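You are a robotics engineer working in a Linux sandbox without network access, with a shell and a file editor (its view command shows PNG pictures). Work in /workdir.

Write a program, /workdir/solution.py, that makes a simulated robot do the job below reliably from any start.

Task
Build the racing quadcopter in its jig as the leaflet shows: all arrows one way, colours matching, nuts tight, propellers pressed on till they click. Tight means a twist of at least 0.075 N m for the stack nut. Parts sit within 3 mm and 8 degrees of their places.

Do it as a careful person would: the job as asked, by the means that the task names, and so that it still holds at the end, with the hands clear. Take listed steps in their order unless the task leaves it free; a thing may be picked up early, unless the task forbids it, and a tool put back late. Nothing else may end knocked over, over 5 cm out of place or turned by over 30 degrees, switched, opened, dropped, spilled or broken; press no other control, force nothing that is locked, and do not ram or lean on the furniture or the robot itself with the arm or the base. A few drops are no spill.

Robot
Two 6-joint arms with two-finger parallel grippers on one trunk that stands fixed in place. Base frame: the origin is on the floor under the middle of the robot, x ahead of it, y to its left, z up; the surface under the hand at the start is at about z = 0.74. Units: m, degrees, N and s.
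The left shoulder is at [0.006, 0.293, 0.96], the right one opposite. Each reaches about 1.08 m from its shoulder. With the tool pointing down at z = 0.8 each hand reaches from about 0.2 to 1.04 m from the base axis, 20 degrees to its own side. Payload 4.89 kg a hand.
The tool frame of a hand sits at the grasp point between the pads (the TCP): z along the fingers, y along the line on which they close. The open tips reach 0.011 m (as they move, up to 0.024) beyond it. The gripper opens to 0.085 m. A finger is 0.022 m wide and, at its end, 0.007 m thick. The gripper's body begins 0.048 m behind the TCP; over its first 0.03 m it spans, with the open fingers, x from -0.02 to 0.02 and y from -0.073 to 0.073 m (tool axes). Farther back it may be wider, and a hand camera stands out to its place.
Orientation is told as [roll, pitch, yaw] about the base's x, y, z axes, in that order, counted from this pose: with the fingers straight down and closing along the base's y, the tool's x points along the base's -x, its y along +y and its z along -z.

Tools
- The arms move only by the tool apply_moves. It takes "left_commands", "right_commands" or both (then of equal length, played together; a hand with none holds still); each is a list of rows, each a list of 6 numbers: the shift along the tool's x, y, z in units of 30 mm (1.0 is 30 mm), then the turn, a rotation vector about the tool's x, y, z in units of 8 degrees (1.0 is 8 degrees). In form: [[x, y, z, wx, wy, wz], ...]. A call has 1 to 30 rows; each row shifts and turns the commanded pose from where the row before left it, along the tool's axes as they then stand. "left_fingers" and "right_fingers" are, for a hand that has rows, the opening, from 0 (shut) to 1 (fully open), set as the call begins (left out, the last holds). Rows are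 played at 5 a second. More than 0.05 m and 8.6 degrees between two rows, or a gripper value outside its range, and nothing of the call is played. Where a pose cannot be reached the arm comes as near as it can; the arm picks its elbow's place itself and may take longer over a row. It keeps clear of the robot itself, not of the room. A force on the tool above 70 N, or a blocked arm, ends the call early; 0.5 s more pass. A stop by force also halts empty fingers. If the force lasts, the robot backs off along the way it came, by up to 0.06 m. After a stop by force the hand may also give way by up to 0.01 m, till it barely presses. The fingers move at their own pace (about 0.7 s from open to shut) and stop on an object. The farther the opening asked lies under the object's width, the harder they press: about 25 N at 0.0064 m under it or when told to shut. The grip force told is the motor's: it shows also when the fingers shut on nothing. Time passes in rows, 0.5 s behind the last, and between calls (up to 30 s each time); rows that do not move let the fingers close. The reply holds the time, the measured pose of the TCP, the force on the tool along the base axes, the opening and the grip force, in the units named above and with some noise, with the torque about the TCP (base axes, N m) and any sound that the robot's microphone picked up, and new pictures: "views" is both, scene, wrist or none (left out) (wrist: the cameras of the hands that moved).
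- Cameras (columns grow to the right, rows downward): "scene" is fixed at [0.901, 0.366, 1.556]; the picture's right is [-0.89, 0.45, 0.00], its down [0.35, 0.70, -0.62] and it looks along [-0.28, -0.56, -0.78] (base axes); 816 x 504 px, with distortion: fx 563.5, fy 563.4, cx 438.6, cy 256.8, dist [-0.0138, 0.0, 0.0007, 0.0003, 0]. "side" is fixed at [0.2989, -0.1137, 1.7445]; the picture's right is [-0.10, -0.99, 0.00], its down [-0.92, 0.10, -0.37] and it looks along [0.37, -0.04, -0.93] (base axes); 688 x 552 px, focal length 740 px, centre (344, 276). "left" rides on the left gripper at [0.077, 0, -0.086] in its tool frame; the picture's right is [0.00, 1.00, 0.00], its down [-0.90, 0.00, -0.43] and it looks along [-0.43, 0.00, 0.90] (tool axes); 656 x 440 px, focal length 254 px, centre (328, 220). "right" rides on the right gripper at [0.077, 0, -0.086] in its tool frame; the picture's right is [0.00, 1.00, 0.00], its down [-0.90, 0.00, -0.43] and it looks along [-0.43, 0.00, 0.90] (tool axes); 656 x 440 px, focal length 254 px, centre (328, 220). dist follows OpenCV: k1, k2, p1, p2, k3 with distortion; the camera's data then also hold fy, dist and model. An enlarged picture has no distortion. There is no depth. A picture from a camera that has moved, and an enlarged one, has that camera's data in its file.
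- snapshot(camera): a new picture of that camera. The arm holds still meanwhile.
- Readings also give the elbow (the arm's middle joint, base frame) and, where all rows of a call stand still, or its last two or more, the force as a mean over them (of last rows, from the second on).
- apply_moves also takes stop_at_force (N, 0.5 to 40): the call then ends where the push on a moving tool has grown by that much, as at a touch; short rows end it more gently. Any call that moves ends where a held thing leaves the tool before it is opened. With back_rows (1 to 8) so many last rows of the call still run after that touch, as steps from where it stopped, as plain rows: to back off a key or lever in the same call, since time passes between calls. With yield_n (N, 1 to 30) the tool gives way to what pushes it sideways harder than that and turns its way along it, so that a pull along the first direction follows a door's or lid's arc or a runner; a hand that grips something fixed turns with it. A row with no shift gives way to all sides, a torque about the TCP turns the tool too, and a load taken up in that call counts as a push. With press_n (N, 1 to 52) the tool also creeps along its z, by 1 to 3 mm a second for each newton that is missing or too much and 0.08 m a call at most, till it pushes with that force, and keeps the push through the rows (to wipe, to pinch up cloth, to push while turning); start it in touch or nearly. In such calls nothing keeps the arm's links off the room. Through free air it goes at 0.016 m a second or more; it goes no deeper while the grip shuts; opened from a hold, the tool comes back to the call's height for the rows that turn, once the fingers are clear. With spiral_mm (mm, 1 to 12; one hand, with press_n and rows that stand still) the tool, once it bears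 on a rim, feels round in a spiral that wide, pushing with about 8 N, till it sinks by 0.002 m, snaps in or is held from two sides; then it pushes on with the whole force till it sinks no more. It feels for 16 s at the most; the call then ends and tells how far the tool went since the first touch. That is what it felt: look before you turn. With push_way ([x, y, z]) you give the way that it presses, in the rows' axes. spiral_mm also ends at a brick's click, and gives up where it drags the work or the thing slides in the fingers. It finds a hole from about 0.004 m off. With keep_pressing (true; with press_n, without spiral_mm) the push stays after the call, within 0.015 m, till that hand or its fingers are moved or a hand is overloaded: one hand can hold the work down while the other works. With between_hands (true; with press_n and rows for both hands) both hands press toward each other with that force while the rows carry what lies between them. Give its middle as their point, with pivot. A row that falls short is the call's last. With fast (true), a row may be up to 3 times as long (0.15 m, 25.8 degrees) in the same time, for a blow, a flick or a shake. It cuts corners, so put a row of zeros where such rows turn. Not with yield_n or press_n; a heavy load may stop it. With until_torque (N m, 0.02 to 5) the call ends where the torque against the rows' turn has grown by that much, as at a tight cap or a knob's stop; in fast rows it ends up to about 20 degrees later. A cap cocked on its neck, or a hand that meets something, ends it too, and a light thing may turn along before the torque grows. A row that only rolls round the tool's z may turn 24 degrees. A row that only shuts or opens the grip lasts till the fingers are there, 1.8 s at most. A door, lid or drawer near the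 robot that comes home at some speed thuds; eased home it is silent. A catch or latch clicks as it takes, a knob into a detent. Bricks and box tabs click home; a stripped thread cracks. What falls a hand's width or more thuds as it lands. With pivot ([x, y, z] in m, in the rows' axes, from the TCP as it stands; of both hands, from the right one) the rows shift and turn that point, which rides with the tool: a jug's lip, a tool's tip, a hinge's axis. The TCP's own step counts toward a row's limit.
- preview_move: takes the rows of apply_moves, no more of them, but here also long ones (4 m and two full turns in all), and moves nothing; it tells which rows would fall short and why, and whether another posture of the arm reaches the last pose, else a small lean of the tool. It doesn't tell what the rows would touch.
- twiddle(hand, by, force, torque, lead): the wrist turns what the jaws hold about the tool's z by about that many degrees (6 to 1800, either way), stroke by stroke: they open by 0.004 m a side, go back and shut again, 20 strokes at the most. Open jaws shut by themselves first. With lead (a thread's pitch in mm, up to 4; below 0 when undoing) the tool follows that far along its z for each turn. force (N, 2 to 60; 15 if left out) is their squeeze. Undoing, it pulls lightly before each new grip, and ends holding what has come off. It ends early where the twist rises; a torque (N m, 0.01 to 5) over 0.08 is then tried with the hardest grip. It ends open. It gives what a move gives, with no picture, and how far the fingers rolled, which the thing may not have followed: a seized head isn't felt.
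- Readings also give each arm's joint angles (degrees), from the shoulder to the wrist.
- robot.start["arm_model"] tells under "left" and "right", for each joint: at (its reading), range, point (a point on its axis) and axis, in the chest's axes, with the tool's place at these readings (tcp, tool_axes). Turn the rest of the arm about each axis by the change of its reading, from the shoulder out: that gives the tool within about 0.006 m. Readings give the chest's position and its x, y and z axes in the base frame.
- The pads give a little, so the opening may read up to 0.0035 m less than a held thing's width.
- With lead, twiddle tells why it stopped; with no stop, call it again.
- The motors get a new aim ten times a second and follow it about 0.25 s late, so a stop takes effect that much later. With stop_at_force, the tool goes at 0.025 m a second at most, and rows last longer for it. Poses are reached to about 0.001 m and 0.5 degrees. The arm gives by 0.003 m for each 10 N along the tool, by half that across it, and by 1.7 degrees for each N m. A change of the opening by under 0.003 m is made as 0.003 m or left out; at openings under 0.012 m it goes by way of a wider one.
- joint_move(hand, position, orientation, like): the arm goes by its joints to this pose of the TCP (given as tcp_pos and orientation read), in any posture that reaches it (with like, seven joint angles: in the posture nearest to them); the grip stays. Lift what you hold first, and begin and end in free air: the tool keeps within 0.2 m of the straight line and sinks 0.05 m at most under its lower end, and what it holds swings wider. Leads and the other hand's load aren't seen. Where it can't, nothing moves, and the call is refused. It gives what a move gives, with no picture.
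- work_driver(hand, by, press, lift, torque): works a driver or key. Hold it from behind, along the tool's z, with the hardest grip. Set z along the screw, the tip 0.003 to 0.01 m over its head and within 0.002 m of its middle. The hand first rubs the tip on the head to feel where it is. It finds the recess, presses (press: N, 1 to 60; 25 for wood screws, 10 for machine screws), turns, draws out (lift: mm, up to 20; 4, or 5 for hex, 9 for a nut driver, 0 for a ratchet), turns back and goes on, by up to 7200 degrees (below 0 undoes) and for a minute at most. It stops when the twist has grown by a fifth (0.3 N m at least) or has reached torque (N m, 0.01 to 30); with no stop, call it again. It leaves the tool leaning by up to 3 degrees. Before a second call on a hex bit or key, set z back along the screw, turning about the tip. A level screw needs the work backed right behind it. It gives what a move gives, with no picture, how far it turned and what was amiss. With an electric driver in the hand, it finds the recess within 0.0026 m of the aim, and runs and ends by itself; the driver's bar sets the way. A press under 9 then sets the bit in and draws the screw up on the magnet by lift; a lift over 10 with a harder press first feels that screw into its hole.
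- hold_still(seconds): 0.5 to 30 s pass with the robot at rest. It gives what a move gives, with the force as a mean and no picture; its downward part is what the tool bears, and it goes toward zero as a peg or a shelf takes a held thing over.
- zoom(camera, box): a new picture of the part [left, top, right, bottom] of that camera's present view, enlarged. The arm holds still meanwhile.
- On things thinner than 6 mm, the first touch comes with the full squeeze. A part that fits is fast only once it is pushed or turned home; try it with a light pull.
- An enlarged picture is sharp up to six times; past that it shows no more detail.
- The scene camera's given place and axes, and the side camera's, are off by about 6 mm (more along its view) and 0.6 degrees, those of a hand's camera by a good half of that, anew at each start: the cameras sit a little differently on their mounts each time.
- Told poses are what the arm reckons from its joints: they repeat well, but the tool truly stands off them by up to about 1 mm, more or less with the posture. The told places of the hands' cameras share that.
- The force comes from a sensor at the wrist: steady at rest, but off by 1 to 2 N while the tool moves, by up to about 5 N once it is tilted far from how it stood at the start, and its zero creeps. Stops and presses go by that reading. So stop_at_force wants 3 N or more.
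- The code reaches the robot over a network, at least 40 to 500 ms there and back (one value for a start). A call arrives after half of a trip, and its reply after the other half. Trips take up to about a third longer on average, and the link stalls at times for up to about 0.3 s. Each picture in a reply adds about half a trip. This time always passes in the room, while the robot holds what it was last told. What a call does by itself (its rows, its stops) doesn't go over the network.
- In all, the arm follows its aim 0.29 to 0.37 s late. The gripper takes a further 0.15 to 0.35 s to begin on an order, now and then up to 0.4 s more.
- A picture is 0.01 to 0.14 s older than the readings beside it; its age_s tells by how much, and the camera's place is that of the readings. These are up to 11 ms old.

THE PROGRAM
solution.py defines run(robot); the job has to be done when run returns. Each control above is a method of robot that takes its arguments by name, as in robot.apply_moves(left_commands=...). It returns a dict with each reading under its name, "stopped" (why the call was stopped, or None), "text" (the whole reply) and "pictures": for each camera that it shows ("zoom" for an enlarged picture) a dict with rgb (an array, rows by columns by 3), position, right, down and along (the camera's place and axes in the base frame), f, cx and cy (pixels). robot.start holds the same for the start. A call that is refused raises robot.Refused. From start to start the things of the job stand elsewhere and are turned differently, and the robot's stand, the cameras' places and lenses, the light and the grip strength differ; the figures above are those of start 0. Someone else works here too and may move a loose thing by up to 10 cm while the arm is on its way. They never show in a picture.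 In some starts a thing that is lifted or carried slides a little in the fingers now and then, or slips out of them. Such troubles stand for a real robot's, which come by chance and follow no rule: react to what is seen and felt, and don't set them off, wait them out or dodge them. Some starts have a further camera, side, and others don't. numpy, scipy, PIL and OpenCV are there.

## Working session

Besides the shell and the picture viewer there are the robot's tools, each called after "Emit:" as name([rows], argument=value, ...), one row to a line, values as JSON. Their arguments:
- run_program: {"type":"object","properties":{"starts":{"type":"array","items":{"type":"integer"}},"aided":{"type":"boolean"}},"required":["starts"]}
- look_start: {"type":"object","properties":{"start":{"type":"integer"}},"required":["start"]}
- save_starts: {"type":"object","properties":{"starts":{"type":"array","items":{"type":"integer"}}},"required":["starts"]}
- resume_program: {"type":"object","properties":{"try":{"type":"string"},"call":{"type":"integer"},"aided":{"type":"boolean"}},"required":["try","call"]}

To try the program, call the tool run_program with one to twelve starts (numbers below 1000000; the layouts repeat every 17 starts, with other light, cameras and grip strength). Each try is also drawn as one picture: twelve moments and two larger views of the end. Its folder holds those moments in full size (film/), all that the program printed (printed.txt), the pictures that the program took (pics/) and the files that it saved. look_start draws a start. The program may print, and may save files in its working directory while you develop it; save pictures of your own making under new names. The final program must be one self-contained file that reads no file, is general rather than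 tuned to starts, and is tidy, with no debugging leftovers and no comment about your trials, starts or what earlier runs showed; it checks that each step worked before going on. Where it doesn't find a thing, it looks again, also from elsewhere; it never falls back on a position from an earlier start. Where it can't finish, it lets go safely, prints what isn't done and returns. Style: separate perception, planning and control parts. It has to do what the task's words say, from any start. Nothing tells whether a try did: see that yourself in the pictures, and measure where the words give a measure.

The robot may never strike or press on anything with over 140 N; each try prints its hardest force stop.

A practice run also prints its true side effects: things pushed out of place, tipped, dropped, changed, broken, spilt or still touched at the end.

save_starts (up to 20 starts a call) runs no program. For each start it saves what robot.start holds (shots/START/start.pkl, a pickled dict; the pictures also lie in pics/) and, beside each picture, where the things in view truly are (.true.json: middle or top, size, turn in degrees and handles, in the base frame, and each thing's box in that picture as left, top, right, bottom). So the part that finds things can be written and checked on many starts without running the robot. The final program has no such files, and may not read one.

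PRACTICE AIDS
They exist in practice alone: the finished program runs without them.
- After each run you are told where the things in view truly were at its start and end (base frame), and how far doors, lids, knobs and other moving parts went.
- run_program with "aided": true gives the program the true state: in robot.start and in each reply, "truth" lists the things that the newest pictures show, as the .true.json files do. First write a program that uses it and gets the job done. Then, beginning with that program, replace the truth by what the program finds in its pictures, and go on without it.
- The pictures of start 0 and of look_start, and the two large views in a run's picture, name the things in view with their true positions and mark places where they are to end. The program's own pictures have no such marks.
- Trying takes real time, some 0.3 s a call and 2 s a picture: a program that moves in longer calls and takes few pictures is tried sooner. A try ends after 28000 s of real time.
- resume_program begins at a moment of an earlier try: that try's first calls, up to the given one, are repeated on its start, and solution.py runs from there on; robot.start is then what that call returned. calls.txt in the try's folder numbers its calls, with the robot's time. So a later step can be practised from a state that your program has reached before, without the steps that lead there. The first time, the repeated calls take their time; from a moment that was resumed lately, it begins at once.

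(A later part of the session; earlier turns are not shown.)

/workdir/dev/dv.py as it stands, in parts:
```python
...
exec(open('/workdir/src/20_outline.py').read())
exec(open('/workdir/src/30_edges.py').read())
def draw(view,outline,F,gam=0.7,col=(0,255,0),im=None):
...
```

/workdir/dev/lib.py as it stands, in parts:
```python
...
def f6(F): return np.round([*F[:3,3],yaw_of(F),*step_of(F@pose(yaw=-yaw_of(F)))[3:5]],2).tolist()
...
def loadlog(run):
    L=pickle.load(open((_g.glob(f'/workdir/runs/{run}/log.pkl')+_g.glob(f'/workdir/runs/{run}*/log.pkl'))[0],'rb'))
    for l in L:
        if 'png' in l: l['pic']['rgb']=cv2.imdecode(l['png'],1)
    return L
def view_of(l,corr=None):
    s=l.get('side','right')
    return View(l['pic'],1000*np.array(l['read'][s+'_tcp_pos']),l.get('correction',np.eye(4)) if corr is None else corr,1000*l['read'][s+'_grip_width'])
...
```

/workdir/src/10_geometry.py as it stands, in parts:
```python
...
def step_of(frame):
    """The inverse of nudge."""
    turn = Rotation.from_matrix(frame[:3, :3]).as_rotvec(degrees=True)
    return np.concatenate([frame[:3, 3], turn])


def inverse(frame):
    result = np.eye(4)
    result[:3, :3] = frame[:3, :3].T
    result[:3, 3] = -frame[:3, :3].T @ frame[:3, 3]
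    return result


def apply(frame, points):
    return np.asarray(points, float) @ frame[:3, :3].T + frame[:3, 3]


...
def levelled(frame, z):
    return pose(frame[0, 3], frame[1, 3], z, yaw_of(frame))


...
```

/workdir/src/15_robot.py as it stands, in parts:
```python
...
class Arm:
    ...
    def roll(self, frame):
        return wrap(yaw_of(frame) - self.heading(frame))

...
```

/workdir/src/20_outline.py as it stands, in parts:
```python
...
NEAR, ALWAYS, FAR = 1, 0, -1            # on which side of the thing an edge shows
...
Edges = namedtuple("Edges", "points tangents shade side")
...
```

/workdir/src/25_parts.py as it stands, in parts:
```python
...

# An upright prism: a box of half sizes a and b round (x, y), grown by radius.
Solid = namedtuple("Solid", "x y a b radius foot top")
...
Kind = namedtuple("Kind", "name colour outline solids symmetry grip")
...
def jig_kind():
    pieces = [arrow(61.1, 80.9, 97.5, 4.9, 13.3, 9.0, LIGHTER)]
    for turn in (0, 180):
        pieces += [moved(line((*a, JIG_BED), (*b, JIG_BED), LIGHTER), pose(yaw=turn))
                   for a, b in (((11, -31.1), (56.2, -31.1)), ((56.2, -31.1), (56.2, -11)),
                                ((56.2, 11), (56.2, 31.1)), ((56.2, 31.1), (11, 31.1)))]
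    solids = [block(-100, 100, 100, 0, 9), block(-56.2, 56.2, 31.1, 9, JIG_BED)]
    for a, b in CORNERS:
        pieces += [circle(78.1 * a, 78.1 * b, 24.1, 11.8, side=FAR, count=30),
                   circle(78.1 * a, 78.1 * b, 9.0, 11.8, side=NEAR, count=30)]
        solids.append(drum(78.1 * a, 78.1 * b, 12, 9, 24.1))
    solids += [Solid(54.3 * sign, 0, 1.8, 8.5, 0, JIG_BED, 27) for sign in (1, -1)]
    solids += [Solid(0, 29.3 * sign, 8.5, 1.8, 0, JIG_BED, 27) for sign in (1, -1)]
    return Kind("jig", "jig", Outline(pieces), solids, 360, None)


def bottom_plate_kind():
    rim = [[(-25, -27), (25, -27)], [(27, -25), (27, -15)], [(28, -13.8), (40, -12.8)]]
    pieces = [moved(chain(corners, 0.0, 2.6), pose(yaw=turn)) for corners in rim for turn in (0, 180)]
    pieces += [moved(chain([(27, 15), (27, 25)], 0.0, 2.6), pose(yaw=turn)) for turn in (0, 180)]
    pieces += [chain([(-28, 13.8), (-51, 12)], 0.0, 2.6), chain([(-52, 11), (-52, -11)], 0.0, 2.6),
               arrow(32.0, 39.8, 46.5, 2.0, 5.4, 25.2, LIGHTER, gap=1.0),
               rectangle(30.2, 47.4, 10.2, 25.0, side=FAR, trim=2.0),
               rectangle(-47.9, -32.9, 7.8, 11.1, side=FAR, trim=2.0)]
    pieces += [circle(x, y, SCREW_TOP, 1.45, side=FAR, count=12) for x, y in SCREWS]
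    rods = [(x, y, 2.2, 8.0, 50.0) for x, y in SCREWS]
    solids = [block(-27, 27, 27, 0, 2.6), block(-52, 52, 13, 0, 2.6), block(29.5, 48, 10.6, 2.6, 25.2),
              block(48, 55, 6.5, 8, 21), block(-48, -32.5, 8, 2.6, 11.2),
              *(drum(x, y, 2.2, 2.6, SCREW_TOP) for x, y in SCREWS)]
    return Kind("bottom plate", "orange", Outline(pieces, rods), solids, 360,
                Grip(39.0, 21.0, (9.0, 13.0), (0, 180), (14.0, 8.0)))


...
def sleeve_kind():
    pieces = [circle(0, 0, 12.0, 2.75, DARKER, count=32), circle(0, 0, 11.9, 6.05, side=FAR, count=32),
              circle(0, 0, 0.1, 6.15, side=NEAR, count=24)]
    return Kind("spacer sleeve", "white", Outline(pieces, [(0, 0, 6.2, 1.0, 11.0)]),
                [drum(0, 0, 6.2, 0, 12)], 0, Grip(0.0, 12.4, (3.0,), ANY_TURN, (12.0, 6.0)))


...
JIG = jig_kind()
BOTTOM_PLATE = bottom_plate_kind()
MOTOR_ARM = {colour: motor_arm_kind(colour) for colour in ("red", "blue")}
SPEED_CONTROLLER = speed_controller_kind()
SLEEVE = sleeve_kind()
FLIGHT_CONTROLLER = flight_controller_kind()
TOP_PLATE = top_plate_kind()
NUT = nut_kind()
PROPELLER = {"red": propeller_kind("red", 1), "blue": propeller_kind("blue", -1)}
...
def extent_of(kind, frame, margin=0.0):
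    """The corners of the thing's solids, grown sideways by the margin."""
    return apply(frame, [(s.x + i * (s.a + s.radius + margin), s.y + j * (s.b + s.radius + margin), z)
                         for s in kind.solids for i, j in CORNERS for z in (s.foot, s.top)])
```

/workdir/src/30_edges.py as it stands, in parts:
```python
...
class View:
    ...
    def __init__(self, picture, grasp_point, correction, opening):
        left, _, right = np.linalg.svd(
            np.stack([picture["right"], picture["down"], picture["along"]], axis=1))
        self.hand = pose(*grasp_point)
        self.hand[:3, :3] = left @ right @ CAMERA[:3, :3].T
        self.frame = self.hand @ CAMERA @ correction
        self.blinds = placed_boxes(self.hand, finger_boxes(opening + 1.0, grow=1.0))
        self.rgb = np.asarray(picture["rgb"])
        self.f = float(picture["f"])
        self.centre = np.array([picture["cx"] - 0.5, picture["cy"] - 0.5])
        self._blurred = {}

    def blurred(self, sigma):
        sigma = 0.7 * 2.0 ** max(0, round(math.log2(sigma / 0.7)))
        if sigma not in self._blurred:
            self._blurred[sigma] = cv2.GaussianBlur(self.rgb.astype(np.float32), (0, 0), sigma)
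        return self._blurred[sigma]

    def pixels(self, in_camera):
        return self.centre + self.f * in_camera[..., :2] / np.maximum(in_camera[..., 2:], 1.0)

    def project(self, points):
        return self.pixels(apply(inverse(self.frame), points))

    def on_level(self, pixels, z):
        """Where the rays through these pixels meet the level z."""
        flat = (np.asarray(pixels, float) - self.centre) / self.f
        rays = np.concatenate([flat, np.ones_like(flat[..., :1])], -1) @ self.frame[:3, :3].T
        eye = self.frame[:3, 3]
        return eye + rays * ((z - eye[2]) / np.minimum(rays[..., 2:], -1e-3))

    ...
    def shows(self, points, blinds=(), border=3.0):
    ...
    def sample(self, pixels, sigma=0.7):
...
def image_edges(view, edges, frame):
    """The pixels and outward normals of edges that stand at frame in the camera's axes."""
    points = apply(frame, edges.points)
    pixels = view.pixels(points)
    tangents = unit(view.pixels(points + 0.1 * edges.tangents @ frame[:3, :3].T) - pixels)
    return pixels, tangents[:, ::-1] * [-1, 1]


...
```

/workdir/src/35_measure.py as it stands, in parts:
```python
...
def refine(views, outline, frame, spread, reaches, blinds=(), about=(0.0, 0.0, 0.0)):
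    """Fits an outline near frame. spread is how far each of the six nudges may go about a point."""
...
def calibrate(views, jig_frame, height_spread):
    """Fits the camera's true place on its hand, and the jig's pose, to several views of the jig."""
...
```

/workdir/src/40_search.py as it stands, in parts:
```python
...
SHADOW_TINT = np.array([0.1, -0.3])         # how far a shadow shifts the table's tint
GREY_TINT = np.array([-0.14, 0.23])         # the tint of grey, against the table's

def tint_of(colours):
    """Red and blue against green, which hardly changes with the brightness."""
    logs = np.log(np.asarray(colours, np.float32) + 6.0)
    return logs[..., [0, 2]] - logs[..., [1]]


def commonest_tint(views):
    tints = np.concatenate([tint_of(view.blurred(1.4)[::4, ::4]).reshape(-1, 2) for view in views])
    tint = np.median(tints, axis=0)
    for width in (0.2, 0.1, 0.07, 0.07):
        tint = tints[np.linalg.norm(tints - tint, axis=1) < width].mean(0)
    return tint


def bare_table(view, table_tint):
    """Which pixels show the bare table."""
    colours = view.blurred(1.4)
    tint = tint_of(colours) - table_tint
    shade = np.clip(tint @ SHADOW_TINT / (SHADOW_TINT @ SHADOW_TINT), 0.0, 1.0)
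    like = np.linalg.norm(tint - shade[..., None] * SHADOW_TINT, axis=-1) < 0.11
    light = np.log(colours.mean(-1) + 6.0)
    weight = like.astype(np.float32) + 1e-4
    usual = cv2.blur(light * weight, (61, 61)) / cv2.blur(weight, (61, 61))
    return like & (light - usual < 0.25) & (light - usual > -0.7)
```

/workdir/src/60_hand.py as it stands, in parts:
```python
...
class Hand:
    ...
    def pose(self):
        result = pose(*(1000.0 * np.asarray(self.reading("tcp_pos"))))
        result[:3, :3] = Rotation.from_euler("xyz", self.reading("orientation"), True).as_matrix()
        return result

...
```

View /tmp/m.png

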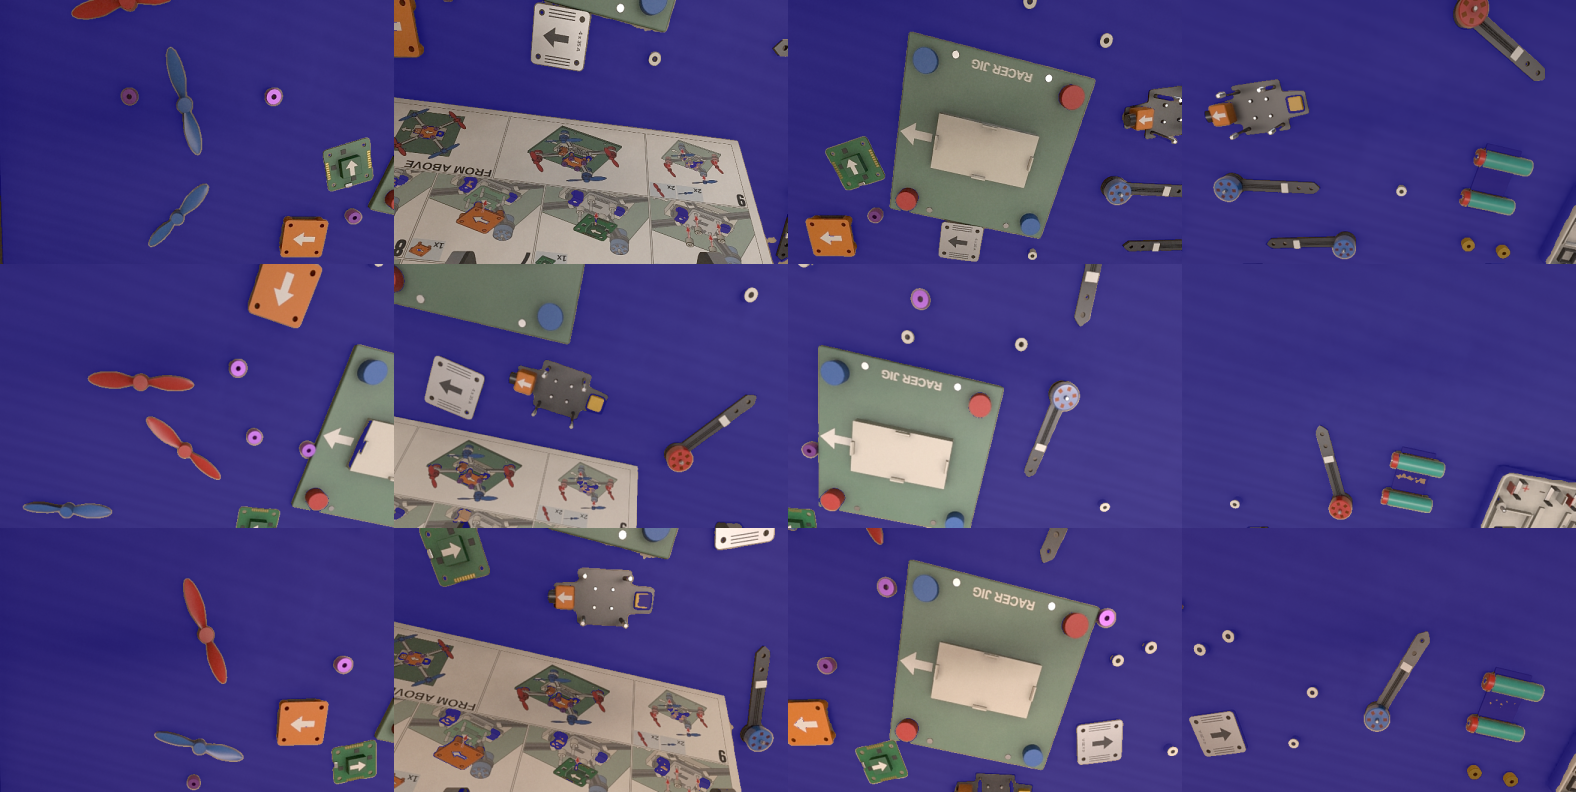

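```bash
cd /workdir; cat >> src/40_search.py <<'E'


def edge_field(view, sigma):
    """For each pixel the edge there, as a vector at twice the angle of the edge's normal."""
    colours = view.blurred(sigma)
    layers = np.dstack([np.log(colours.mean(-1) + 25.0), 0.6 * tint_of(colours + 10.0)])
    dy, dx = np.gradient(layers * sigma, axis=(0, 1))
    field = np.dstack([(dx * dx - dy * dy).sum(-1), 2 * (dx * dy).sum(-1)])
    field /= (dx * dx + dy * dy).sum(-1, keepdims=True) + 0.04 ** 2
    return cv2.GaussianBlur(field, (0, 0), sigma)


def core_of(kind):
    """The solid in which the largest circle fits, and that circle's radius."""
    solid = max(kind.solids, key=lambda s: min(s.a, s.b) + s.radius)
    return solid, min(solid.a, solid.b) + solid.radius


def paint_of(view, kind, frame):
    """The tint of a thing's core, against grey."""
    core, radius = core_of(kind)
    turns = np.arange(60) * 2.4
    spokes = 0.85 * radius * np.sqrt(np.linspace(0.1, 1.0, 60))
    points = apply(frame, np.stack([core.x + spokes * np.cos(turns), spokes * np.sin(turns),
                                    np.full(60, core.top)], 1))
    tints = tint_of(view.sample(view.project(points)))
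    return np.median(tints, axis=0) - view.table_tint - GREY_TINT


def paint_error(tint, colour):
    """How far a tint lies from a paint, which a highlight may have paled by any amount."""
    full = np.array(PAINTS[colour])
    return float(np.linalg.norm(tint - full * np.clip(tint @ full / (full @ full), 0.0, 1.0)))


def blobs(view, ground, level):
    """The largest circles that fit into what is not ground: their centres on a level, and radii."""
    height, width = ground.shape
    corners = view.on_level([(0, 0), (width, 0), (0, height), (width, height)], level)[:, :2]
    low = np.maximum(corners.min(0), view.frame[:2, 3] - 600.0)
    high = np.minimum(corners.max(0), view.frame[:2, 3] + 600.0)
    xs, ys = np.meshgrid(*(np.arange(a, b, 0.8) for a, b in zip(low, high)))
    points = np.dstack([xs, ys, np.full_like(xs, level)])
    covered = cv2.remap((~ground).astype(np.uint8), view.project(points).astype(np.float32), None,
                        cv2.INTER_NEAREST)
    count, holes, sizes, _ = cv2.connectedComponentsWithStats(1 - covered)
    covered[(sizes[:, cv2.CC_STAT_AREA] < 400)[holes]] = 1
    room = cv2.GaussianBlur(cv2.distanceTransform(covered, cv2.DIST_L2, 5) * 0.8, (0, 0), 1.0)
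    peaks = (room >= cv2.dilate(room, np.ones((9, 9)))) & (room > 3.5)
    circles = []
    for radius, point in sorted(zip(room[peaks], points[peaks]), key=lambda peak: -peak[0]):
        if all(np.linalg.norm(point - other) > 0.5 * size for other, size in circles):
            circles.append((point, float(radius)))
    return circles


def likely_frames(view, field, kind, middle, level):
    """The poses on a level, with the core near middle, at which the outline best meets edges."""
    core, radius = core_of(kind)
    edges = kind.outline.edges
    chosen = np.flatnonzero(edges.side != NEAR)
    chosen = chosen[np.linspace(0, len(chosen) - 1, min(len(chosen), 90)).astype(int)]
    points, tangents = edges.points[chosen] - [core.x, 0, 0], edges.tangents[chosen]
    stride = max(1.5, radius / 40.0)
    count = math.ceil(math.radians(kind.symmetry) * np.hypot(*points.T[:2]).max() / (2 * stride))
    yaws = np.linspace(0.0, kind.symmetry, max(count, 1), endpoint=False)
    steps = stride * np.arange(-2 - radius // 12, 3 + radius // 12)
    shifts = np.array([(x, y, 0.0) for x in steps for y in steps])
    centre = np.array([middle[0], middle[1], level])
    pixel_shifts = view.project(centre + shifts) - view.project(centre)
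    scores = []
    for yaw in yaws:
        frame = inverse(view.frame) @ pose(*centre, yaw)
        pixels, normals = image_edges(view, Edges(points, tangents, None, None), frame)
        wanted = np.stack([normals[:, 0] ** 2 - normals[:, 1] ** 2, 2 * normals.prod(1)], 1)
        seen = cv2.remap(field, (pixels + pixel_shifts[:, None]).astype(np.float32), None,
                         cv2.INTER_LINEAR)
        scores.append((seen * wanted).sum(-1).mean(-1))
    scores = np.array(scores)
    best = scores.max(1)
    peaks = np.flatnonzero((best >= np.roll(best, 1)) & (best >= np.roll(best, -1))
                           & (best > max(0.2, 0.7 * best.max())))
    return [pose(*(centre + shifts[scores[index].argmax()]), yaws[index]) @ pose(-core.x)
            for index in sorted(peaks, key=lambda index: -best[index])[:4]]


Find = namedtuple("Find", "kind frame share tint merit")


def search(view, kinds, level, ground=None):
    """The things of these kinds that stand upright on a level and show whole in the view."""
    circles = blobs(view, bare_table(view, view.table_tint) if ground is None else ground, level + 6.0)
    finds = []
    for point, size in circles:
        density = view.density(point)
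        for kind in kinds:
            core, radius = core_of(kind)
            if not 0.75 * radius < size < 1.2 * radius + 4.0:
                continue
            middle = view.on_level(view.project(point), level + (core.foot + core.top) / 2)
            field = view.field(max(1.0, radius / 60.0) * density)
            for frame in likely_frames(view, field, kind, middle, level):
                if view.shows(extent_of(kind, frame)).mean() < 0.8:
                    continue
                fit = refine([view], kind.outline, frame, [4, 4, 3, 0, 0, 4 if kind.symmetry else 0],
                             (radius / 20 + 2.5, 2.0, 1.3, 1.0), about=(core.x, 0, 0))
                tint = paint_of(view, kind, fit.frame)
                finds.append(Find(kind, fit.frame, fit.share, tint,
                                  fit.share - paint_error(tint, kind.colour)))
    return sorted(finds, key=lambda find: -find.merit)
E
python3 - <<'E'
import re
s=open('/workdir/src/25_parts.py').read()
s=s.replace('''# An upright prism''','''# The paints at their fullest: the logarithms of red and of blue against green.
PAINTS = {"red": (1.3, -0.1), "blue": (-0.55, 0.65), "purple": (1.25, 1.5), "orange": (0.65, -1.0),
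          "green": (-0.76, -0.48), "pale green": (-0.3, -0.22), "grey": (0.1, -0.16)}

# An upright prism''')
s=s.replace('Kind("jig", "jig"','Kind("jig", "pale green"').replace('Kind("bottom plate", "orange"','Kind("bottom plate", "grey"').replace('Kind("spacer sleeve", "white"','Kind("spacer sleeve", "grey"')
open('/workdir/src/25_parts.py','w').write(s)
s=open('/workdir/src/30_edges.py').read()
s=s.replace('''        self._blurred = {}
''','''        self._blurred = {}
        self._fields = {}
''').replace('''    def pixels(self, in_camera):''','''    def field(self, sigma):
        sigma = 0.7 * 2.0 ** max(0, round(math.log2(sigma / 0.7)))
        if sigma not in self._fields:
            self._fields[sigma] = edge_field(self, sigma)
        return self._fields[sigma]

    def pixels(self, in_camera):''')
open('/workdir/src/30_edges.py','w').write(s)
E
cat > /tmp/a.py <<'E'
exec(open('/workdir/dev/lib.py').read())
KINDS=[JIG,BOTTOM_PLATE,*MOTOR_ARM.values(),SPEED_CONTROLLER,SLEEVE,FLIGHT_CONTROLLER,TOP_PLATE,NUT,*PROPELLER.values()]
n=3
L=loadlog(f'016_start{n}')
V=[view_of(l) for l in L]
tr,tl=commonest_tint(V[:6]),commonest_tint(V[11:14])
for i,v in enumerate(V): v.table_tint=tr if i<11 else tl
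for i in (0,1,2,3,4,5,11,12,13):
    t=time.time(); F=search(V[i],KINDS,740.); print('view',i,round(time.time()-t,1),len(F))
    for f in F:
        if f.merit>0.35: print('  ',f.kind.name,f6(f.frame)[:4],round(f.share,2),f.tint,round(f.merit,2))
E
python3 /tmp/a.py
```

```text
view 0 0.2 13
   red propeller [521.03, -587.61, 736.34, 101.08] 0.97 [ 1.11 -0.11] 0.94
view 1 1.0 70
   stack nut [610.0, -591.83, 737.77, 0.0] 1.0 [0.7  0.86] 0.98
   blue propeller [755.74, -544.89, 736.09, 138.54] 0.99 [-0.42  0.56] 0.95
   blue propeller [619.1, -532.98, 734.72, 14.7] 0.99 [-0.31  0.5 ] 0.91
   flight controller [689.26, -337.45, 736.75, -162.11] 0.9 [-0.34 -0.22] 0.89
   stack nut [610.18, -438.23, 738.93, 0.0] 0.88 [0.6  0.87] 0.78
   flight controller [689.29, -337.37, 736.55, -72.11] 0.74 [-0.33 -0.21] 0.74
   flight controller [689.29, -337.37, 736.55, 17.88] 0.73 [-0.33 -0.22] 0.72
   flight controller [689.3, -337.36, 736.5, 107.88] 0.72 [-0.33 -0.22] 0.71
   top plate [783.23, -381.77, 737.62, -89.65] 0.81 [ 0.63 -0.76] 0.7
   stack nut [752.49, -322.88, 739.86, 0.0] 0.8 [0.6  0.88] 0.7
   top plate [781.56, -382.99, 739.81, 89.36] 0.61 [ 0.64 -0.76] 0.5
   top plate [781.53, -383.02, 739.84, 179.32] 0.59 [ 0.64 -0.77] 0.47
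   top plate [781.57, -382.96, 739.76, -0.66] 0.58 [ 0.64 -0.77] 0.47
view 2 0.4 5
view 3 0.6 14
   speed controller [793.48, -210.9, 735.23, -98.72] 1.0 [-0.01  0.  ] 0.99
   spacer sleeve [812.54, -114.68, 737.64, 0.0] 0.99 [ 0.01 -0.06] 0.97
   speed controller [793.48, -210.89, 735.39, 81.26] 0.87 [-0.01  0.  ] 0.87
   top plate [793.52, -210.59, 731.04, -98.74] 0.72 [-0.01  0.  ] 0.71
   top plate [793.52, -210.57, 731.07, 171.25] 0.69 [-0.01  0.  ] 0.68
   top plate [793.52, -210.57, 731.06, -8.75] 0.69 [-0.01  0.  ] 0.68
   flight controller [793.46, -210.74, 743.23, -98.66] 0.68 [-0.01  0.  ] 0.67
   top plate [793.52, -210.57, 731.06, 81.26] 0.67 [-0.01  0.  ] 0.66
   flight controller [793.46, -210.75, 743.21, 171.34] 0.67 [-0.01  0.  ] 0.66
   flight controller [793.46, -210.74, 743.25, -8.66] 0.67 [-0.01  0.  ] 0.66
   flight controller [793.46, -210.73, 743.27, 81.34] 0.66 [-0.01  0.  ] 0.65
   bottom plate [793.44, -210.93, 741.93, -98.81] 0.62 [-0.01  0.  ] 0.61
   bottom plate [793.44, -210.95, 741.22, -8.81] 0.62 [-0.01  0.  ] 0.61
   bottom plate [793.44, -210.94, 741.92, 81.19] 0.6 [-0.01  0.  ] 0.6
view 4 1.4 64
   jig [668.92, -180.98, 733.66, -103.05] 1.0 [-0.19 -0.14] 1.0
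   speed controller [793.01, -212.33, 735.76, -98.96] 1.0 [ 0.01 -0.01] 0.99
   spacer sleeve [557.77, -58.5, 737.78, 0.0] 0.96 [ 0.02 -0.06] 0.95
   speed controller [792.84, -212.32, 736.02, 81.01] 0.88 [ 0.01 -0.  ] 0.87
   top plate [780.23, -377.97, 738.62, -91.39] 0.9 [ 0.66 -0.97] 0.87
   flight controller [687.72, -336.0, 734.69, -162.21] 0.87 [-0.54 -0.38] 0.84
   stack nut [750.46, -317.68, 739.32, 0.0] 0.87 [0.67 0.86] 0.83
   blue motor arm [724.14, 91.17, 733.68, -92.91] 0.96 [-0.2   0.47] 0.8
   jig [668.91, -181.0, 733.71, 76.94] 0.77 [-0.2  -0.14] 0.76
   spacer sleeve [810.29, -116.81, 739.58, 0.0] 0.76 [ 0.02 -0.06] 0.74
   flight controller [687.76, -336.07, 734.5, 107.78] 0.73 [-0.54 -0.38] 0.69
   flight controller [687.78, -336.07, 734.51, 17.79] 0.72 [-0.51 -0.37] 0.68
   flight controller [687.79, -336.07, 734.47, -72.2] 0.69 [-0.52 -0.38] 0.65
   top plate [779.69, -377.46, 739.26, 88.97] 0.67 [ 0.67 -0.97] 0.64
   top plate [779.63, -377.46, 739.29, 178.98] 0.65 [ 0.66 -0.97] 0.62
   top plate [779.64, -377.49, 739.27, -0.99] 0.63 [ 0.66 -0.97] 0.6
   top plate [788.37, -211.15, 735.89, -98.89] 0.57 [ 0.01 -0.  ] 0.56
   top plate [788.1, -212.11, 736.05, -8.83] 0.52 [ 0.01 -0.  ] 0.52
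   stack nut [794.31, 55.6, 739.92, 0.0] 0.53 [0.   0.02] 0.51
   top plate [787.78, -212.12, 736.52, 171.11] 0.51 [ 0.01 -0.01] 0.51
   top plate [788.46, -212.11, 735.54, 81.17] 0.51 [ 0.01 -0.  ] 0.5
   spacer sleeve [794.78, 55.56, 740.18, 0.0] 0.49 [-0.    0.03] 0.47
   red motor arm [724.14, 91.17, 733.68, -92.91] 0.96 [-0.2   0.47] 0.45
   flight controller [788.81, -211.69, 742.01, -98.93] 0.45 [ 0.01 -0.  ] 0.44
   blue propeller [794.26, 16.56, 740.07, 85.91] 0.39 [0.02 0.02] 0.37
   stack nut [794.02, 32.77, 739.87, 0.0] 0.36 [0.01 0.02] 0.36
view 5 0.3 22
   red propeller [366.25, -293.66, 735.36, 110.94] 0.98 [ 0.97 -0.07] 0.97
   spacer sleeve [554.36, -60.44, 739.28, 0.0] 0.82 [ 0.01 -0.05] 0.81
   spacer sleeve [521.59, -138.76, 739.36, 0.0] 0.72 [ 0.02 -0.06] 0.71
   stack nut [469.66, -144.16, 739.03, 0.0] 0.67 [0.59 0.87] 0.56
view 11 0.3 10
   red motor arm [595.21, 339.65, 734.03, -124.34] 0.91 [ 0.82 -0.04] 0.89
   spacer sleeve [550.9, -56.6, 739.37, 0.0] 0.75 [ 0.03 -0.07] 0.74
   spacer sleeve [557.12, 290.5, 739.72, 0.0] 0.56 [0.02 0.  ] 0.54
   red propeller [554.85, 288.38, 740.32, 55.69] 0.49 [0.02 0.  ] 0.49
   stack nut [569.42, 309.11, 739.81, 0.0] 0.44 [0.02 0.01] 0.44
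   red propeller [554.46, 289.32, 739.53, 76.23] 0.42 [ 0.02 -0.  ] 0.42
   spacer sleeve [572.08, 310.98, 740.27, 0.0] 0.41 [0.02 0.01] 0.39
   spacer sleeve [570.57, 309.27, 739.85, 0.0] 0.41 [0.02 0.01] 0.38
   red propeller [568.28, 308.63, 740.14, 75.59] 0.37 [0.02 0.01] 0.35
view 12 1.7 122
   red motor arm [595.8, 340.26, 732.94, -124.5] 0.95 [ 0.86 -0.09] 0.93
   blue motor arm [720.22, 88.87, 732.9, -92.59] 0.97 [-0.25  0.52] 0.83
   bottom plate [624.25, 29.5, 735.17, -82.71] 0.82 [ 0.02 -0.02] 0.82
   spacer sleeve [718.89, 187.51, 738.65, 0.0] 0.81 [ 0.03 -0.07] 0.8
   blue motor arm [800.46, 4.64, 732.26, 91.44] 0.95 [-0.21  0.53] 0.76
   spacer sleeve [790.84, 63.55, 739.72, 0.0] 0.56 [ 0.03 -0.01] 0.54
   spacer sleeve [790.87, 63.55, 739.75, 0.0] 0.55 [ 0.03 -0.01] 0.53
   red propeller [564.99, 288.45, 739.21, 58.16] 0.54 [ 0.01 -0.01] 0.53
   red propeller [788.14, 68.31, 740.33, 96.93] 0.52 [ 0.03 -0.01] 0.51
   red propeller [788.26, 65.62, 740.37, 96.81] 0.52 [ 0.03 -0.01] 0.51
   red propeller [788.55, 65.46, 739.9, 96.8] 0.52 [ 0.03 -0.01] 0.51
   stack nut [789.91, 64.59, 739.96, 0.0] 0.54 [ 0.03 -0.01] 0.51
   red propeller [788.17, 65.68, 740.52, 96.82] 0.51 [ 0.03 -0.01] 0.51
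   red propeller [788.86, 75.13, 739.85, 97.05] 0.5 [ 0.03 -0.01] 0.49
   stack nut [789.9, 65.55, 740.06, 0.0] 0.51 [ 0.03 -0.01] 0.49
   stack nut [789.89, 65.61, 740.09, 0.0] 0.51 [ 0.03 -0.01] 0.49
   red propeller [709.53, 9.2, 740.2, 96.44] 0.49 [ 0.02 -0.  ] 0.49
   blue propeller [790.18, 65.29, 739.61, 91.34] 0.51 [ 0.03 -0.01] 0.48
   stack nut [790.7, 23.69, 739.44, 0.0] 0.53 [ 0.04 -0.01] 0.48
   blue propeller [790.61, 56.93, 740.4, 90.19] 0.53 [ 0.02 -0.04] 0.48
   red propeller [710.48, 28.0, 740.46, 86.68] 0.49 [ 0.02 -0.01] 0.48
   red propeller [709.42, 8.9, 739.72, 79.81] 0.47 [ 0.02 -0.01] 0.47
   blue propeller [790.48, 65.22, 739.72, 91.91] 0.5 [ 0.03 -0.01] 0.47
   blue propeller [789.02, 77.68, 739.86, 83.92] 0.49 [ 0.03 -0.01] 0.47
   red propeller [709.53, 9.06, 740.0, 80.04] 0.47 [ 0.02 -0.01] 0.46
   blue propeller [709.77, 9.47, 740.15, 84.53] 0.49 [ 0.02 -0.01] 0.46
   red propeller [789.08, 77.78, 739.83, 96.58] 0.47 [ 0.03 -0.01] 0.46
   blue propeller [564.49, 288.08, 739.53, 55.41] 0.47 [ 0.01 -0.02] 0.45
   blue propeller [712.51, 59.37, 739.86, 87.89] 0.47 [ 0.02 -0.  ] 0.45
   red propeller [788.05, 80.89, 740.04, 98.4] 0.45 [ 0.03 -0.  ] 0.45
   blue propeller [791.04, 50.21, 739.69, 90.06] 0.49 [ 0.02 -0.04] 0.45
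   stack nut [579.67, 309.86, 739.6, 0.0] 0.45 [ 0.01 -0.  ] 0.44
   blue propeller [710.26, 27.12, 739.45, 81.87] 0.47 [ 0.03 -0.01] 0.44
   blue propeller [789.91, 73.39, 740.07, 90.6] 0.47 [ 0.03 -0.01] 0.44
   blue propeller [564.58, 287.75, 740.36, 55.18] 0.46 [ 0.01 -0.01] 0.44
   red propeller [560.13, 281.22, 739.73, 57.66] 0.45 [ 0.01 -0.01] 0.44
   red propeller [712.51, 59.36, 739.99, 90.36] 0.44 [ 0.02 -0.  ] 0.44
   blue propeller [711.8, 24.04, 740.02, 86.25] 0.47 [ 0.03 -0.01] 0.44
   blue propeller [712.79, 44.07, 739.75, 86.35] 0.48 [ 0.02 -0.04] 0.43
   blue propeller [787.22, 70.95, 740.63, 95.02] 0.47 [ 0.03 -0.01] 0.43
   spacer sleeve [792.33, 21.15, 740.47, 0.0] 0.47 [ 0.06 -0.03] 0.43
   blue propeller [560.45, 281.75, 739.8, 60.04] 0.44 [ 0.01 -0.01] 0.42
   red propeller [564.01, 287.13, 739.4, 57.58] 0.43 [ 0.01 -0.01] 0.42
   blue propeller [789.93, 72.19, 739.51, 90.71] 0.45 [ 0.03 -0.01] 0.42
   blue propeller [557.76, 277.44, 740.41, 54.97] 0.43 [ 0.01 -0.01] 0.41
   blue propeller [564.77, 288.02, 739.45, 60.23] 0.43 [ 0.01 -0.01] 0.41
   blue propeller [788.13, 63.09, 740.35, 82.94] 0.44 [ 0.03 -0.01] 0.41
   red motor arm [720.22, 88.87, 732.9, -92.59] 0.97 [-0.25  0.52] 0.4
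   red propeller [790.96, 50.06, 739.67, 92.85] 0.43 [ 0.02 -0.04] 0.39
   red propeller [790.37, 23.43, 740.08, 92.81] 0.41 [ 0.05 -0.02] 0.39
   red propeller [790.51, 23.49, 739.97, 83.05] 0.4 [ 0.04 -0.02] 0.39
   stack nut [790.03, 38.49, 739.57, 0.0] 0.43 [ 0.05 -0.01] 0.39
   stack nut [789.95, 38.55, 739.72, 0.0] 0.43 [ 0.05 -0.01] 0.39
   blue propeller [569.74, 294.78, 739.45, 52.57] 0.43 [ 0.02 -0.04] 0.38
   red propeller [712.7, 43.96, 740.05, 88.33] 0.42 [ 0.02 -0.04] 0.38
   red motor arm [800.46, 4.64, 732.26, 91.44] 0.95 [-0.21  0.53] 0.38
   blue propeller [790.54, 41.18, 739.61, 88.77] 0.42 [ 0.05 -0.01] 0.37
   blue propeller [787.75, 79.15, 740.07, 80.76] 0.4 [ 0.03 -0.01] 0.37
   blue propeller [788.17, 70.31, 739.63, 80.61] 0.4 [ 0.03 -0.01] 0.37
   blue propeller [788.04, 73.61, 739.33, 81.16] 0.4 [ 0.03 -0.01] 0.37
   red propeller [713.46, 79.48, 739.93, 91.05] 0.36 [ 0.02 -0.  ] 0.36
   blue propeller [709.83, 16.87, 739.59, 80.1] 0.39 [ 0.03 -0.01] 0.36
   red propeller [790.6, 41.24, 739.72, 92.15] 0.37 [ 0.05 -0.01] 0.36
   blue propeller [711.99, 16.17, 740.13, 88.2] 0.38 [ 0.02 -0.01] 0.35
view 13 1.3 88
   blue motor arm [799.58, 4.36, 733.45, 91.6] 1.0 [-0.02  0.14] 0.92
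   red motor arm [799.58, 4.36, 733.45, 91.6] 1.0 [-0.02  0.14] 0.85
   red motor arm [1069.59, 83.01, 731.93, -179.46] 0.88 [ 1.11 -0.18] 0.79
   stack nut [1004.53, 85.84, 739.48, 0.0] 0.63 [ 0.05 -0.04] 0.57
   stack nut [799.02, 23.62, 739.78, 0.0] 0.57 [ 0.02 -0.02] 0.53
   stack nut [1044.93, 86.52, 739.61, 0.0] 0.61 [ 0.07 -0.04] 0.53
   red propeller [996.48, 86.36, 739.83, 176.57] 0.55 [ 0.06 -0.04] 0.51
   spacer sleeve [917.49, 303.73, 739.48, 0.0] 0.51 [ 0.03 -0.07] 0.5
   spacer sleeve [1048.19, 86.01, 740.16, 0.0] 0.54 [ 0.08 -0.06] 0.5
   blue propeller [996.81, 86.16, 738.38, 177.91] 0.56 [ 0.06 -0.04] 0.49
   blue propeller [1004.11, 86.4, 739.96, 179.19] 0.55 [ 0.05 -0.04] 0.48
   spacer sleeve [906.3, 252.14, 740.01, 0.0] 0.49 [ 0.04 -0.08] 0.48
   spacer sleeve [1006.87, 86.32, 740.19, 0.0] 0.49 [ 0.05 -0.04] 0.47
   red propeller [1003.7, 87.0, 740.5, 175.94] 0.5 [ 0.05 -0.04] 0.46
   red propeller [800.3, 65.08, 740.29, 87.17] 0.49 [ 0.03 -0.03] 0.46
   red propeller [800.3, 65.06, 740.26, 87.17] 0.49 [ 0.03 -0.03] 0.46
   stack nut [798.24, 38.54, 739.43, 0.0] 0.48 [ 0.02 -0.02] 0.45
   red propeller [799.95, 68.21, 741.09, 87.7] 0.47 [ 0.02 -0.03] 0.44
   blue propeller [800.44, 65.06, 740.23, 87.19] 0.48 [ 0.03 -0.03] 0.44
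   red propeller [795.21, 64.85, 739.62, 95.62] 0.46 [ 0.02 -0.03] 0.43
   blue propeller [795.3, 64.79, 739.51, 95.78] 0.47 [ 0.03 -0.03] 0.42
   blue propeller [800.44, 65.06, 740.25, 87.19] 0.47 [ 0.03 -0.03] 0.42
   red propeller [795.21, 64.82, 739.55, 95.63] 0.45 [ 0.02 -0.03] 0.42
   red propeller [981.37, 87.2, 740.42, 174.49] 0.45 [ 0.06 -0.03] 0.42
   blue propeller [1013.09, 86.59, 740.31, 177.02] 0.49 [ 0.03 -0.06] 0.42
   blue propeller [795.32, 64.68, 739.25, 95.78] 0.46 [ 0.03 -0.03] 0.42
   stack nut [917.93, 301.64, 740.12, 0.0] 0.47 [ 0.03 -0.07] 0.39
   blue propeller [800.01, 56.7, 739.35, 88.14] 0.45 [ 0.02 -0.05] 0.39
   spacer sleeve [1015.79, 85.51, 739.64, 0.0] 0.4 [ 0.03 -0.06] 0.39
   red propeller [799.97, 56.83, 739.53, 88.28] 0.43 [ 0.02 -0.05] 0.38
   red propeller [796.1, 56.88, 740.03, 94.73] 0.42 [ 0.02 -0.05] 0.37
   blue propeller [800.36, 66.12, 740.06, 87.2] 0.42 [ 0.03 -0.03] 0.37
   red propeller [796.11, 56.85, 739.97, 94.74] 0.41 [ 0.02 -0.05] 0.37
   spacer sleeve [798.01, 51.72, 739.21, 0.0] 0.38 [ 0.02 -0.05] 0.37
   spacer sleeve [797.99, 52.06, 739.45, 0.0] 0.38 [ 0.02 -0.05] 0.37
   stack nut [907.2, 253.52, 739.77, 0.0] 0.45 [ 0.03 -0.08] 0.36
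```

```bash
cd /workdir; python3 - <<'E'
s=open('/workdir/src/25_parts.py').read()
s=s.replace('"blue": (-0.55, 0.65), "purple": (1.25, 1.5), "orange": (0.65, -1.0)','"blue": (-0.45, 0.75), "purple": (1.15, 1.5), "orange": (0.75, -1.0)')
s+='''

def distance_to(solids, points):
    """How far each point, given in the solids' axes, lies outside them."""
    nearest = np.full(points.shape[:-1], np.inf)
    for s in solids:
        x, y = np.abs(points[..., 0] - s.x) - s.a, np.abs(points[..., 1] - s.y) - s.b
        side = np.hypot(np.maximum(x, 0), np.maximum(y, 0)) + np.minimum(np.maximum(x, y), 0) - s.radius
        level = np.maximum(s.foot - points[..., 2], points[..., 2] - s.top)
        nearest = np.minimum(nearest, np.hypot(np.maximum(side, 0), np.maximum(level, 0))
                             + np.minimum(np.maximum(side, level), 0))
    return nearest
'''
open('/workdir/src/25_parts.py','w').write(s)
s=open('/workdir/src/40_search.py').read()
s=s[:s.index('def search(')]+'''def search(view, kinds, level, ground=None):
    """The things of these kinds that stand upright on a level and show in the view."""
    finds = []
    for point, size in blobs(view, bare_table(view) if ground is None else ground, level + 6.0):
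        if any(distance_to(f.kind.solids, apply(inverse(f.frame), point)) < 3.0 for f in finds):
            continue
        tried = [find for kind in kinds for find in matches(view, kind, point, size, level)]
        best = max(tried, key=lambda find: find.merit, default=None)
        if best is not None and best.merit > LEAST_MERIT:
            finds.append(best)
    return finds


def matches(view, kind, point, size, level):
    """The ways in which a thing of this kind may make up a blob."""
    core, radius = core_of(kind)
    middle = view.on_level(view.project(point), level + (core.foot + core.top) / 2)
    tint = paint_of(view, kind, pose(middle[0] - core.x, middle[1], level))
    if not 0.75 * radius < size < 1.2 * radius + 4.0 or paint_error(tint, kind.colour) > 0.3:
        return
    field = view.field(max(1.0, radius / 60.0) * view.density(point))
    for frame in likely_frames(view, field, kind, middle, level):
        if view.shows(extent_of(kind, frame)).mean() > 0.7:
            fit = refine([view], kind.outline, frame, [4, 4, 2, 0, 0, 4 if kind.symmetry else 0],
                         (radius / 20 + 2.5, 2.0, 1.3, 1.0), about=(core.x, 0, 0))
            tint = paint_of(view, kind, fit.frame)
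            yield Find(kind, fit.frame, fit.share, tint, fit.share - paint_error(tint, kind.colour))
'''
s=s.replace('def bare_table(view, table_tint):','def bare_table(view):').replace('tint_of(colours) - table_tint','tint_of(colours) - view.table_tint')
s=s.replace('''GREY_TINT = ''','''LEAST_MERIT = 0.55
GREY_TINT = ''')
open('/workdir/src/40_search.py','w').write(s)
E
cat > dev/t_search.py <<'E'
exec(open('/workdir/dev/lib.py').read())
import multiprocessing as mp, os
cv2.setNumThreads(1)
KINDS=[JIG,BOTTOM_PLATE,*MOTOR_ARM.values(),SPEED_CONTROLLER,SLEEVE,FLIGHT_CONTROLLER,TOP_PLATE,NUT,*PROPELLER.values()]
def prep(n):
    L=loadlog(f'016_start{n}'); V=[view_of(l) for l in L]
    tr,tl=commonest_tint(V[:6]),commonest_tint(V[11:14])
    for i,v in enumerate(V): v.table_tint=tr if i<11 else tl
    J=search(V[8],[JIG],740.)[0]
    cr,Jr,sr=calibrate(V[6:11],levelled(J.frame,740),0.01); cl,Jl,sl=calibrate(V[14:19],Jr,0.01)
    V=[view_of(l,cr if i<11 else cl) for i,l in enumerate(L)]
    for i,v in enumerate(V): v.table_tint=tr if i<11 else tl
    return V,Jr,(step_of(cr),sr,step_of(cl),sl,f6(inverse(Jr)@Jl))
def one(n):
    t=time.time(); V,J,info=prep(n); A=[]
    for i in (0,1,2,3,4,5,11,12,13):
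        A+=[(i,f) for f in search(V[i],KINDS,740.)]
    G=[]
    for i,f in sorted(A,key=lambda a:-a[1].merit):
        c=apply(f.frame,[core_of(f.kind)[0].x,0,0])
        for g in G:
            if np.linalg.norm(g[0]-c)<8: g[1].append((i,f)); break
        else: G.append((c,[(i,f)]))
    from collections import Counter
    s=f'{n} {info[1]:.2f} {info[3]:.2f} {info[4][:4]} t{time.time()-t:.0f} '+str(sorted(Counter(''.join(w[0] for w in g[1][0][1].kind.name.split()) for g in G).items())).replace("'",'').replace('), (',' ').replace(', ',':')
    for c,g in G:
        if g[0][1].merit<0.75 or len({f.kind.name for i,f in g})>1: s+=f'\n     {np.round(c)} '+' | '.join(f'v{i} {f.kind.name} {f.merit:.2f} {f.tint}' for i,f in g)
    return s
if __name__=='__main__':
    with mp.Pool(2) as p:
        for s in p.map(one,range(1,13)): print(s)
E
OMP_NUM_THREADS=1 python3 dev/t_search.py
```

```text
1 0.98 0.97 [-0.29, 0.54, 0.0, -0.25] t5 [(bma:2 bp:3 fc:1 j:1 rma:2 rp:4 sc:1 sn:5 ss:4 tp:1)]
     [ 563. -142.  739.] v4 stack nut 0.73 [0.63 0.92] | v5 stack nut 0.72 [0.61 0.91]
     [800. -14. 740.] v13 red propeller 0.58 [ 0.03 -0.02]
     [803. -35. 740.] v12 red propeller 0.58 [ 0.06 -0.  ]
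     [793. -18. 740.] v4 stack nut 0.57 [0.02 0.01]
2 0.98 0.94 [-0.03, 0.85, 0.0, 0.23] t5 [(bma:2 bp:3 fc:1 j:1 rma:2 rp:2 sc:1 sn:4 ss:4 tp:1)]
3 0.98 0.97 [-0.19, -0.15, 0.0, 0.53] t5 [(bma:2 bp:3 fc:1 j:1 rma:2 rp:3 sc:1 sn:4 ss:5 tp:1)]
     [ 468. -145.  739.] v5 stack nut 0.75 [0.59 0.88]
     [ 520. -139.  740.] v5 spacer sleeve 0.74 [ 0.02 -0.06]
     [793.  62. 740.] v4 red propeller 0.63 [-0.01  0.02]
     [908. 256. 740.] v13 spacer sleeve 0.57 [ 0.04 -0.07]
4 0.96 0.96 [0.82, -0.29, 0.0, 0.06] t4 [(bma:2 bp:4 fc:1 j:1 rma:2 rp:2 sc:1 sn:4 ss:6 tp:1)]
     [737. -13. 740.] v12 stack nut 0.75 [0.65 0.87] | v4 stack nut 0.72 [0.63 0.9 ]
     [697.  95. 740.] v12 spacer sleeve 0.74 [ 0.02 -0.06]
     [ 464. -422.  740.] v0 stack nut 0.71 [0.62 0.87]
     [685. 233. 740.] v12 spacer sleeve 0.68 [ 0.03 -0.07]
     [440.  26. 740.] v5 blue propeller 0.60 [0.02 0.  ]
     [907. 258. 740.] v13 spacer sleeve 0.57 [ 0.04 -0.07]
     [918. 307. 740.] v13 spacer sleeve 0.57 [ 0.03 -0.06]
5 0.96 0.96 [-0.21, 0.77, 0.0, 0.11] t6 [(bma:2 bp:4 fc:1 j:1 rma:2 rp:2 sc:1 sn:3 ss:5 tp:1)]
     [ 709. -392.  740.] v4 stack nut 0.72 [0.66 0.85]
     [ 553. -247.  739.] v4 stack nut 0.68 [0.63 0.88] | v5 stack nut 0.65 [0.62 0.87]
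     [ 694. -457.  740.] v1 stack nut 0.64 [0.6  0.87]
     [ 520. -354.  740.] v5 spacer sleeve 0.62 [ 0.03 -0.07] | v0 spacer sleeve 0.61 [ 0.03 -0.06]
     [ 545. -440.  741.] v0 top plate 0.61 [ 0.6  -0.62]
     [522. -82. 740.] v5 spacer sleeve 0.58 [0.01 0.02]
     [544. -86. 740.] v5 blue propeller 0.56 [0.   0.03]
     [958. 154. 740.] v13 spacer sleeve 0.56 [ 0.05 -0.06]
6 0.98 0.92 [0.23, -0.07, 0.0, -0.56] t5 [(bma:2 bp:3 fc:1 j:1 rma:2 rp:2 sc:1 sn:4 ss:4 tp:1)]
     [ 532. -218.  739.] v4 stack nut 0.73 [0.63 0.89] | v5 stack nut 0.71 [0.62 0.88]
     [ 512. -566.  741.] v0 top plate 0.72 [ 0.63 -0.73]
     [ 483. -111.  740.] v5 stack nut 0.64 [0.6  0.88]
7 0.90 0.93 [0.5, -0.24, 0.0, 0.49] t5 [(bma:2 bp:3 fc:1 j:1 rma:2 rp:3 sc:1 sn:3 ss:5 tp:1)]
     [ 548. -172.  740.] v4 spacer sleeve 0.72 [ 0.01 -0.06]
     [880. -91. 738.] v3 bottom plate 0.71 [0.02 0.02]
     [ 584. -304.  740.] v4 stack nut 0.70 [0.67 0.91]
     [ 807. -467.  742.] v2 top plate 0.65 [ 0.63 -0.68]
     [958. 205. 740.] v13 spacer sleeve 0.63 [ 0.04 -0.07]
     [970. 254. 740.] v13 spacer sleeve 0.60 [ 0.04 -0.07]
     [511. -95. 740.] v5 spacer sleeve 0.58 [-0.   -0.04]
     [786.  33. 740.] v12 red propeller 0.56 [ 0.03 -0.01]
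     [ 697. -430.  739.] v1 stack nut 0.56 [0.64 0.93]
8 0.95 0.96 [-0.16, 0.25, -0.0, 0.03] t5 [(bma:2 bp:3 fc:1 j:1 rma:2 rp:4 sc:1 sn:4 ss:4 tp:1)]
     [ 820. -168.  740.] v3 bottom plate 0.71 [ 0.01 -0.  ]
     [ 718. -397.  740.] v1 top plate 0.67 [ 0.6  -0.67]
     [599. -55. 740.] v4 stack nut 0.59 [0.58 0.82]
     [ 495. -103.  740.] v5 red propeller 0.59 [ 0. -0.]
     [920.  18. 740.] v13 red propeller 0.55 [ 0.06 -0.03]
9 0.96 0.93 [0.15, 1.16, 0.0, 0.02] t5 [(bma:2 bp:3 fc:1 j:1 rma:2 rp:2 sc:1 sn:2 ss:4 tp:1)]
     [577. -44. 738.] v11 red motor arm 0.77 [ 1.2 -0.2] | v5 red propeller 0.56 [ 1.04 -0.05] | v4 red motor arm 0.56 [ 0.59 -0.04]
     [ 593. -485.  740.] v1 stack nut 0.70 [0.61 0.88]
     [ 480. -363.  740.] v5 stack nut 0.69 [0.63 0.86] | v0 stack nut 0.61 [0.59 0.9 ]
     [ 772. -483.  740.] v1 top plate 0.69 [ 0.63 -0.76]
     [633.  95. 740.] v12 spacer sleeve 0.63 [ 0.03 -0.07]
     [ 818. -222.  738.] v3 bottom plate 0.60 [ 0.02 -0.  ]
     [909. 154. 740.] v13 spacer sleeve 0.59 [ 0.05 -0.08]
10 0.97 0.93 [-0.02, -0.09, 0.0, -0.52] t5 [(bma:2 bp:3 fc:1 j:1 rma:2 rp:3 sc:1 sn:3 ss:5 tp:1)]
     [ 890. -121.  740.] v3 bottom plate 0.71 [0.03 0.01]
     [773.  -4. 740.] v12 red propeller 0.61 [ 0.05 -0.03] | v4 blue propeller 0.56 [0.02 0.01]
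     [959. 209. 740.] v13 spacer sleeve 0.60 [ 0.05 -0.08]
     [971. 255. 740.] v13 spacer sleeve 0.60 [ 0.06 -0.08]
     [ 590. -204.  740.] v4 spacer sleeve 0.59 [ 0.04 -0.07]
     [ 854. -480.  740.] v2 stack nut 0.59 [0.65 0.91]
11 0.96 0.94 [0.69, -0.99, -0.0, -0.28] t6 [(bma:2 bp:3 fc:1 j:1 rma:2 rp:4 sc:1 sn:6 ss:4 tp:1)]
     [ 814. -132.  740.] v3 stack nut 0.73 [0.62 0.89]
     [667.  49. 740.] v12 spacer sleeve 0.72 [ 0.03 -0.08]
     [996.  99. 740.] v13 stack nut 0.62 [ 0.05 -0.04]
     [552. -27. 740.] v4 stack nut 0.58 [0.01 0.  ]
     [572.  15. 740.] v11 stack nut 0.58 [0.03 0.  ]
     [783.   7. 740.] v4 red propeller 0.58 [ 0.03 -0.02] | v12 spacer sleeve 0.57 [ 0.04 -0.02]
     [915.  -4. 740.] v13 red propeller 0.55 [ 0.05 -0.03]
12 0.94 0.96 [0.0, 0.26, 0.0, -0.68] t5 [(bma:2 bp:4 fc:1 j:1 rma:2 rp:3 sc:1 sn:4 ss:7 tp:1)]
     [ 673. -542.  740.] v1 stack nut 0.70 [0.64 0.89]
     [ 670. -417.  740.] v1 stack nut 0.65 [0.61 0.9 ]
     [ 521. -213.  739.] v5 stack nut 0.65 [0.62 0.9 ]
     [971. 305. 740.] v13 spacer sleeve 0.61 [ 0.04 -0.06]
     [801. 102. 740.] v13 blue propeller 0.60 [ 0.02 -0.02]
     [984.  55. 740.] v13 red propeller 0.60 [ 0.05 -0.03]
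     [959. 256. 740.] v13 spacer sleeve 0.60 [ 0.03 -0.06]
     [497.  12. 740.] v5 stack nut 0.57 [-0.    0.03]
     [576. 239. 740.] v11 spacer sleeve 0.56 [0.02 0.  ]
```

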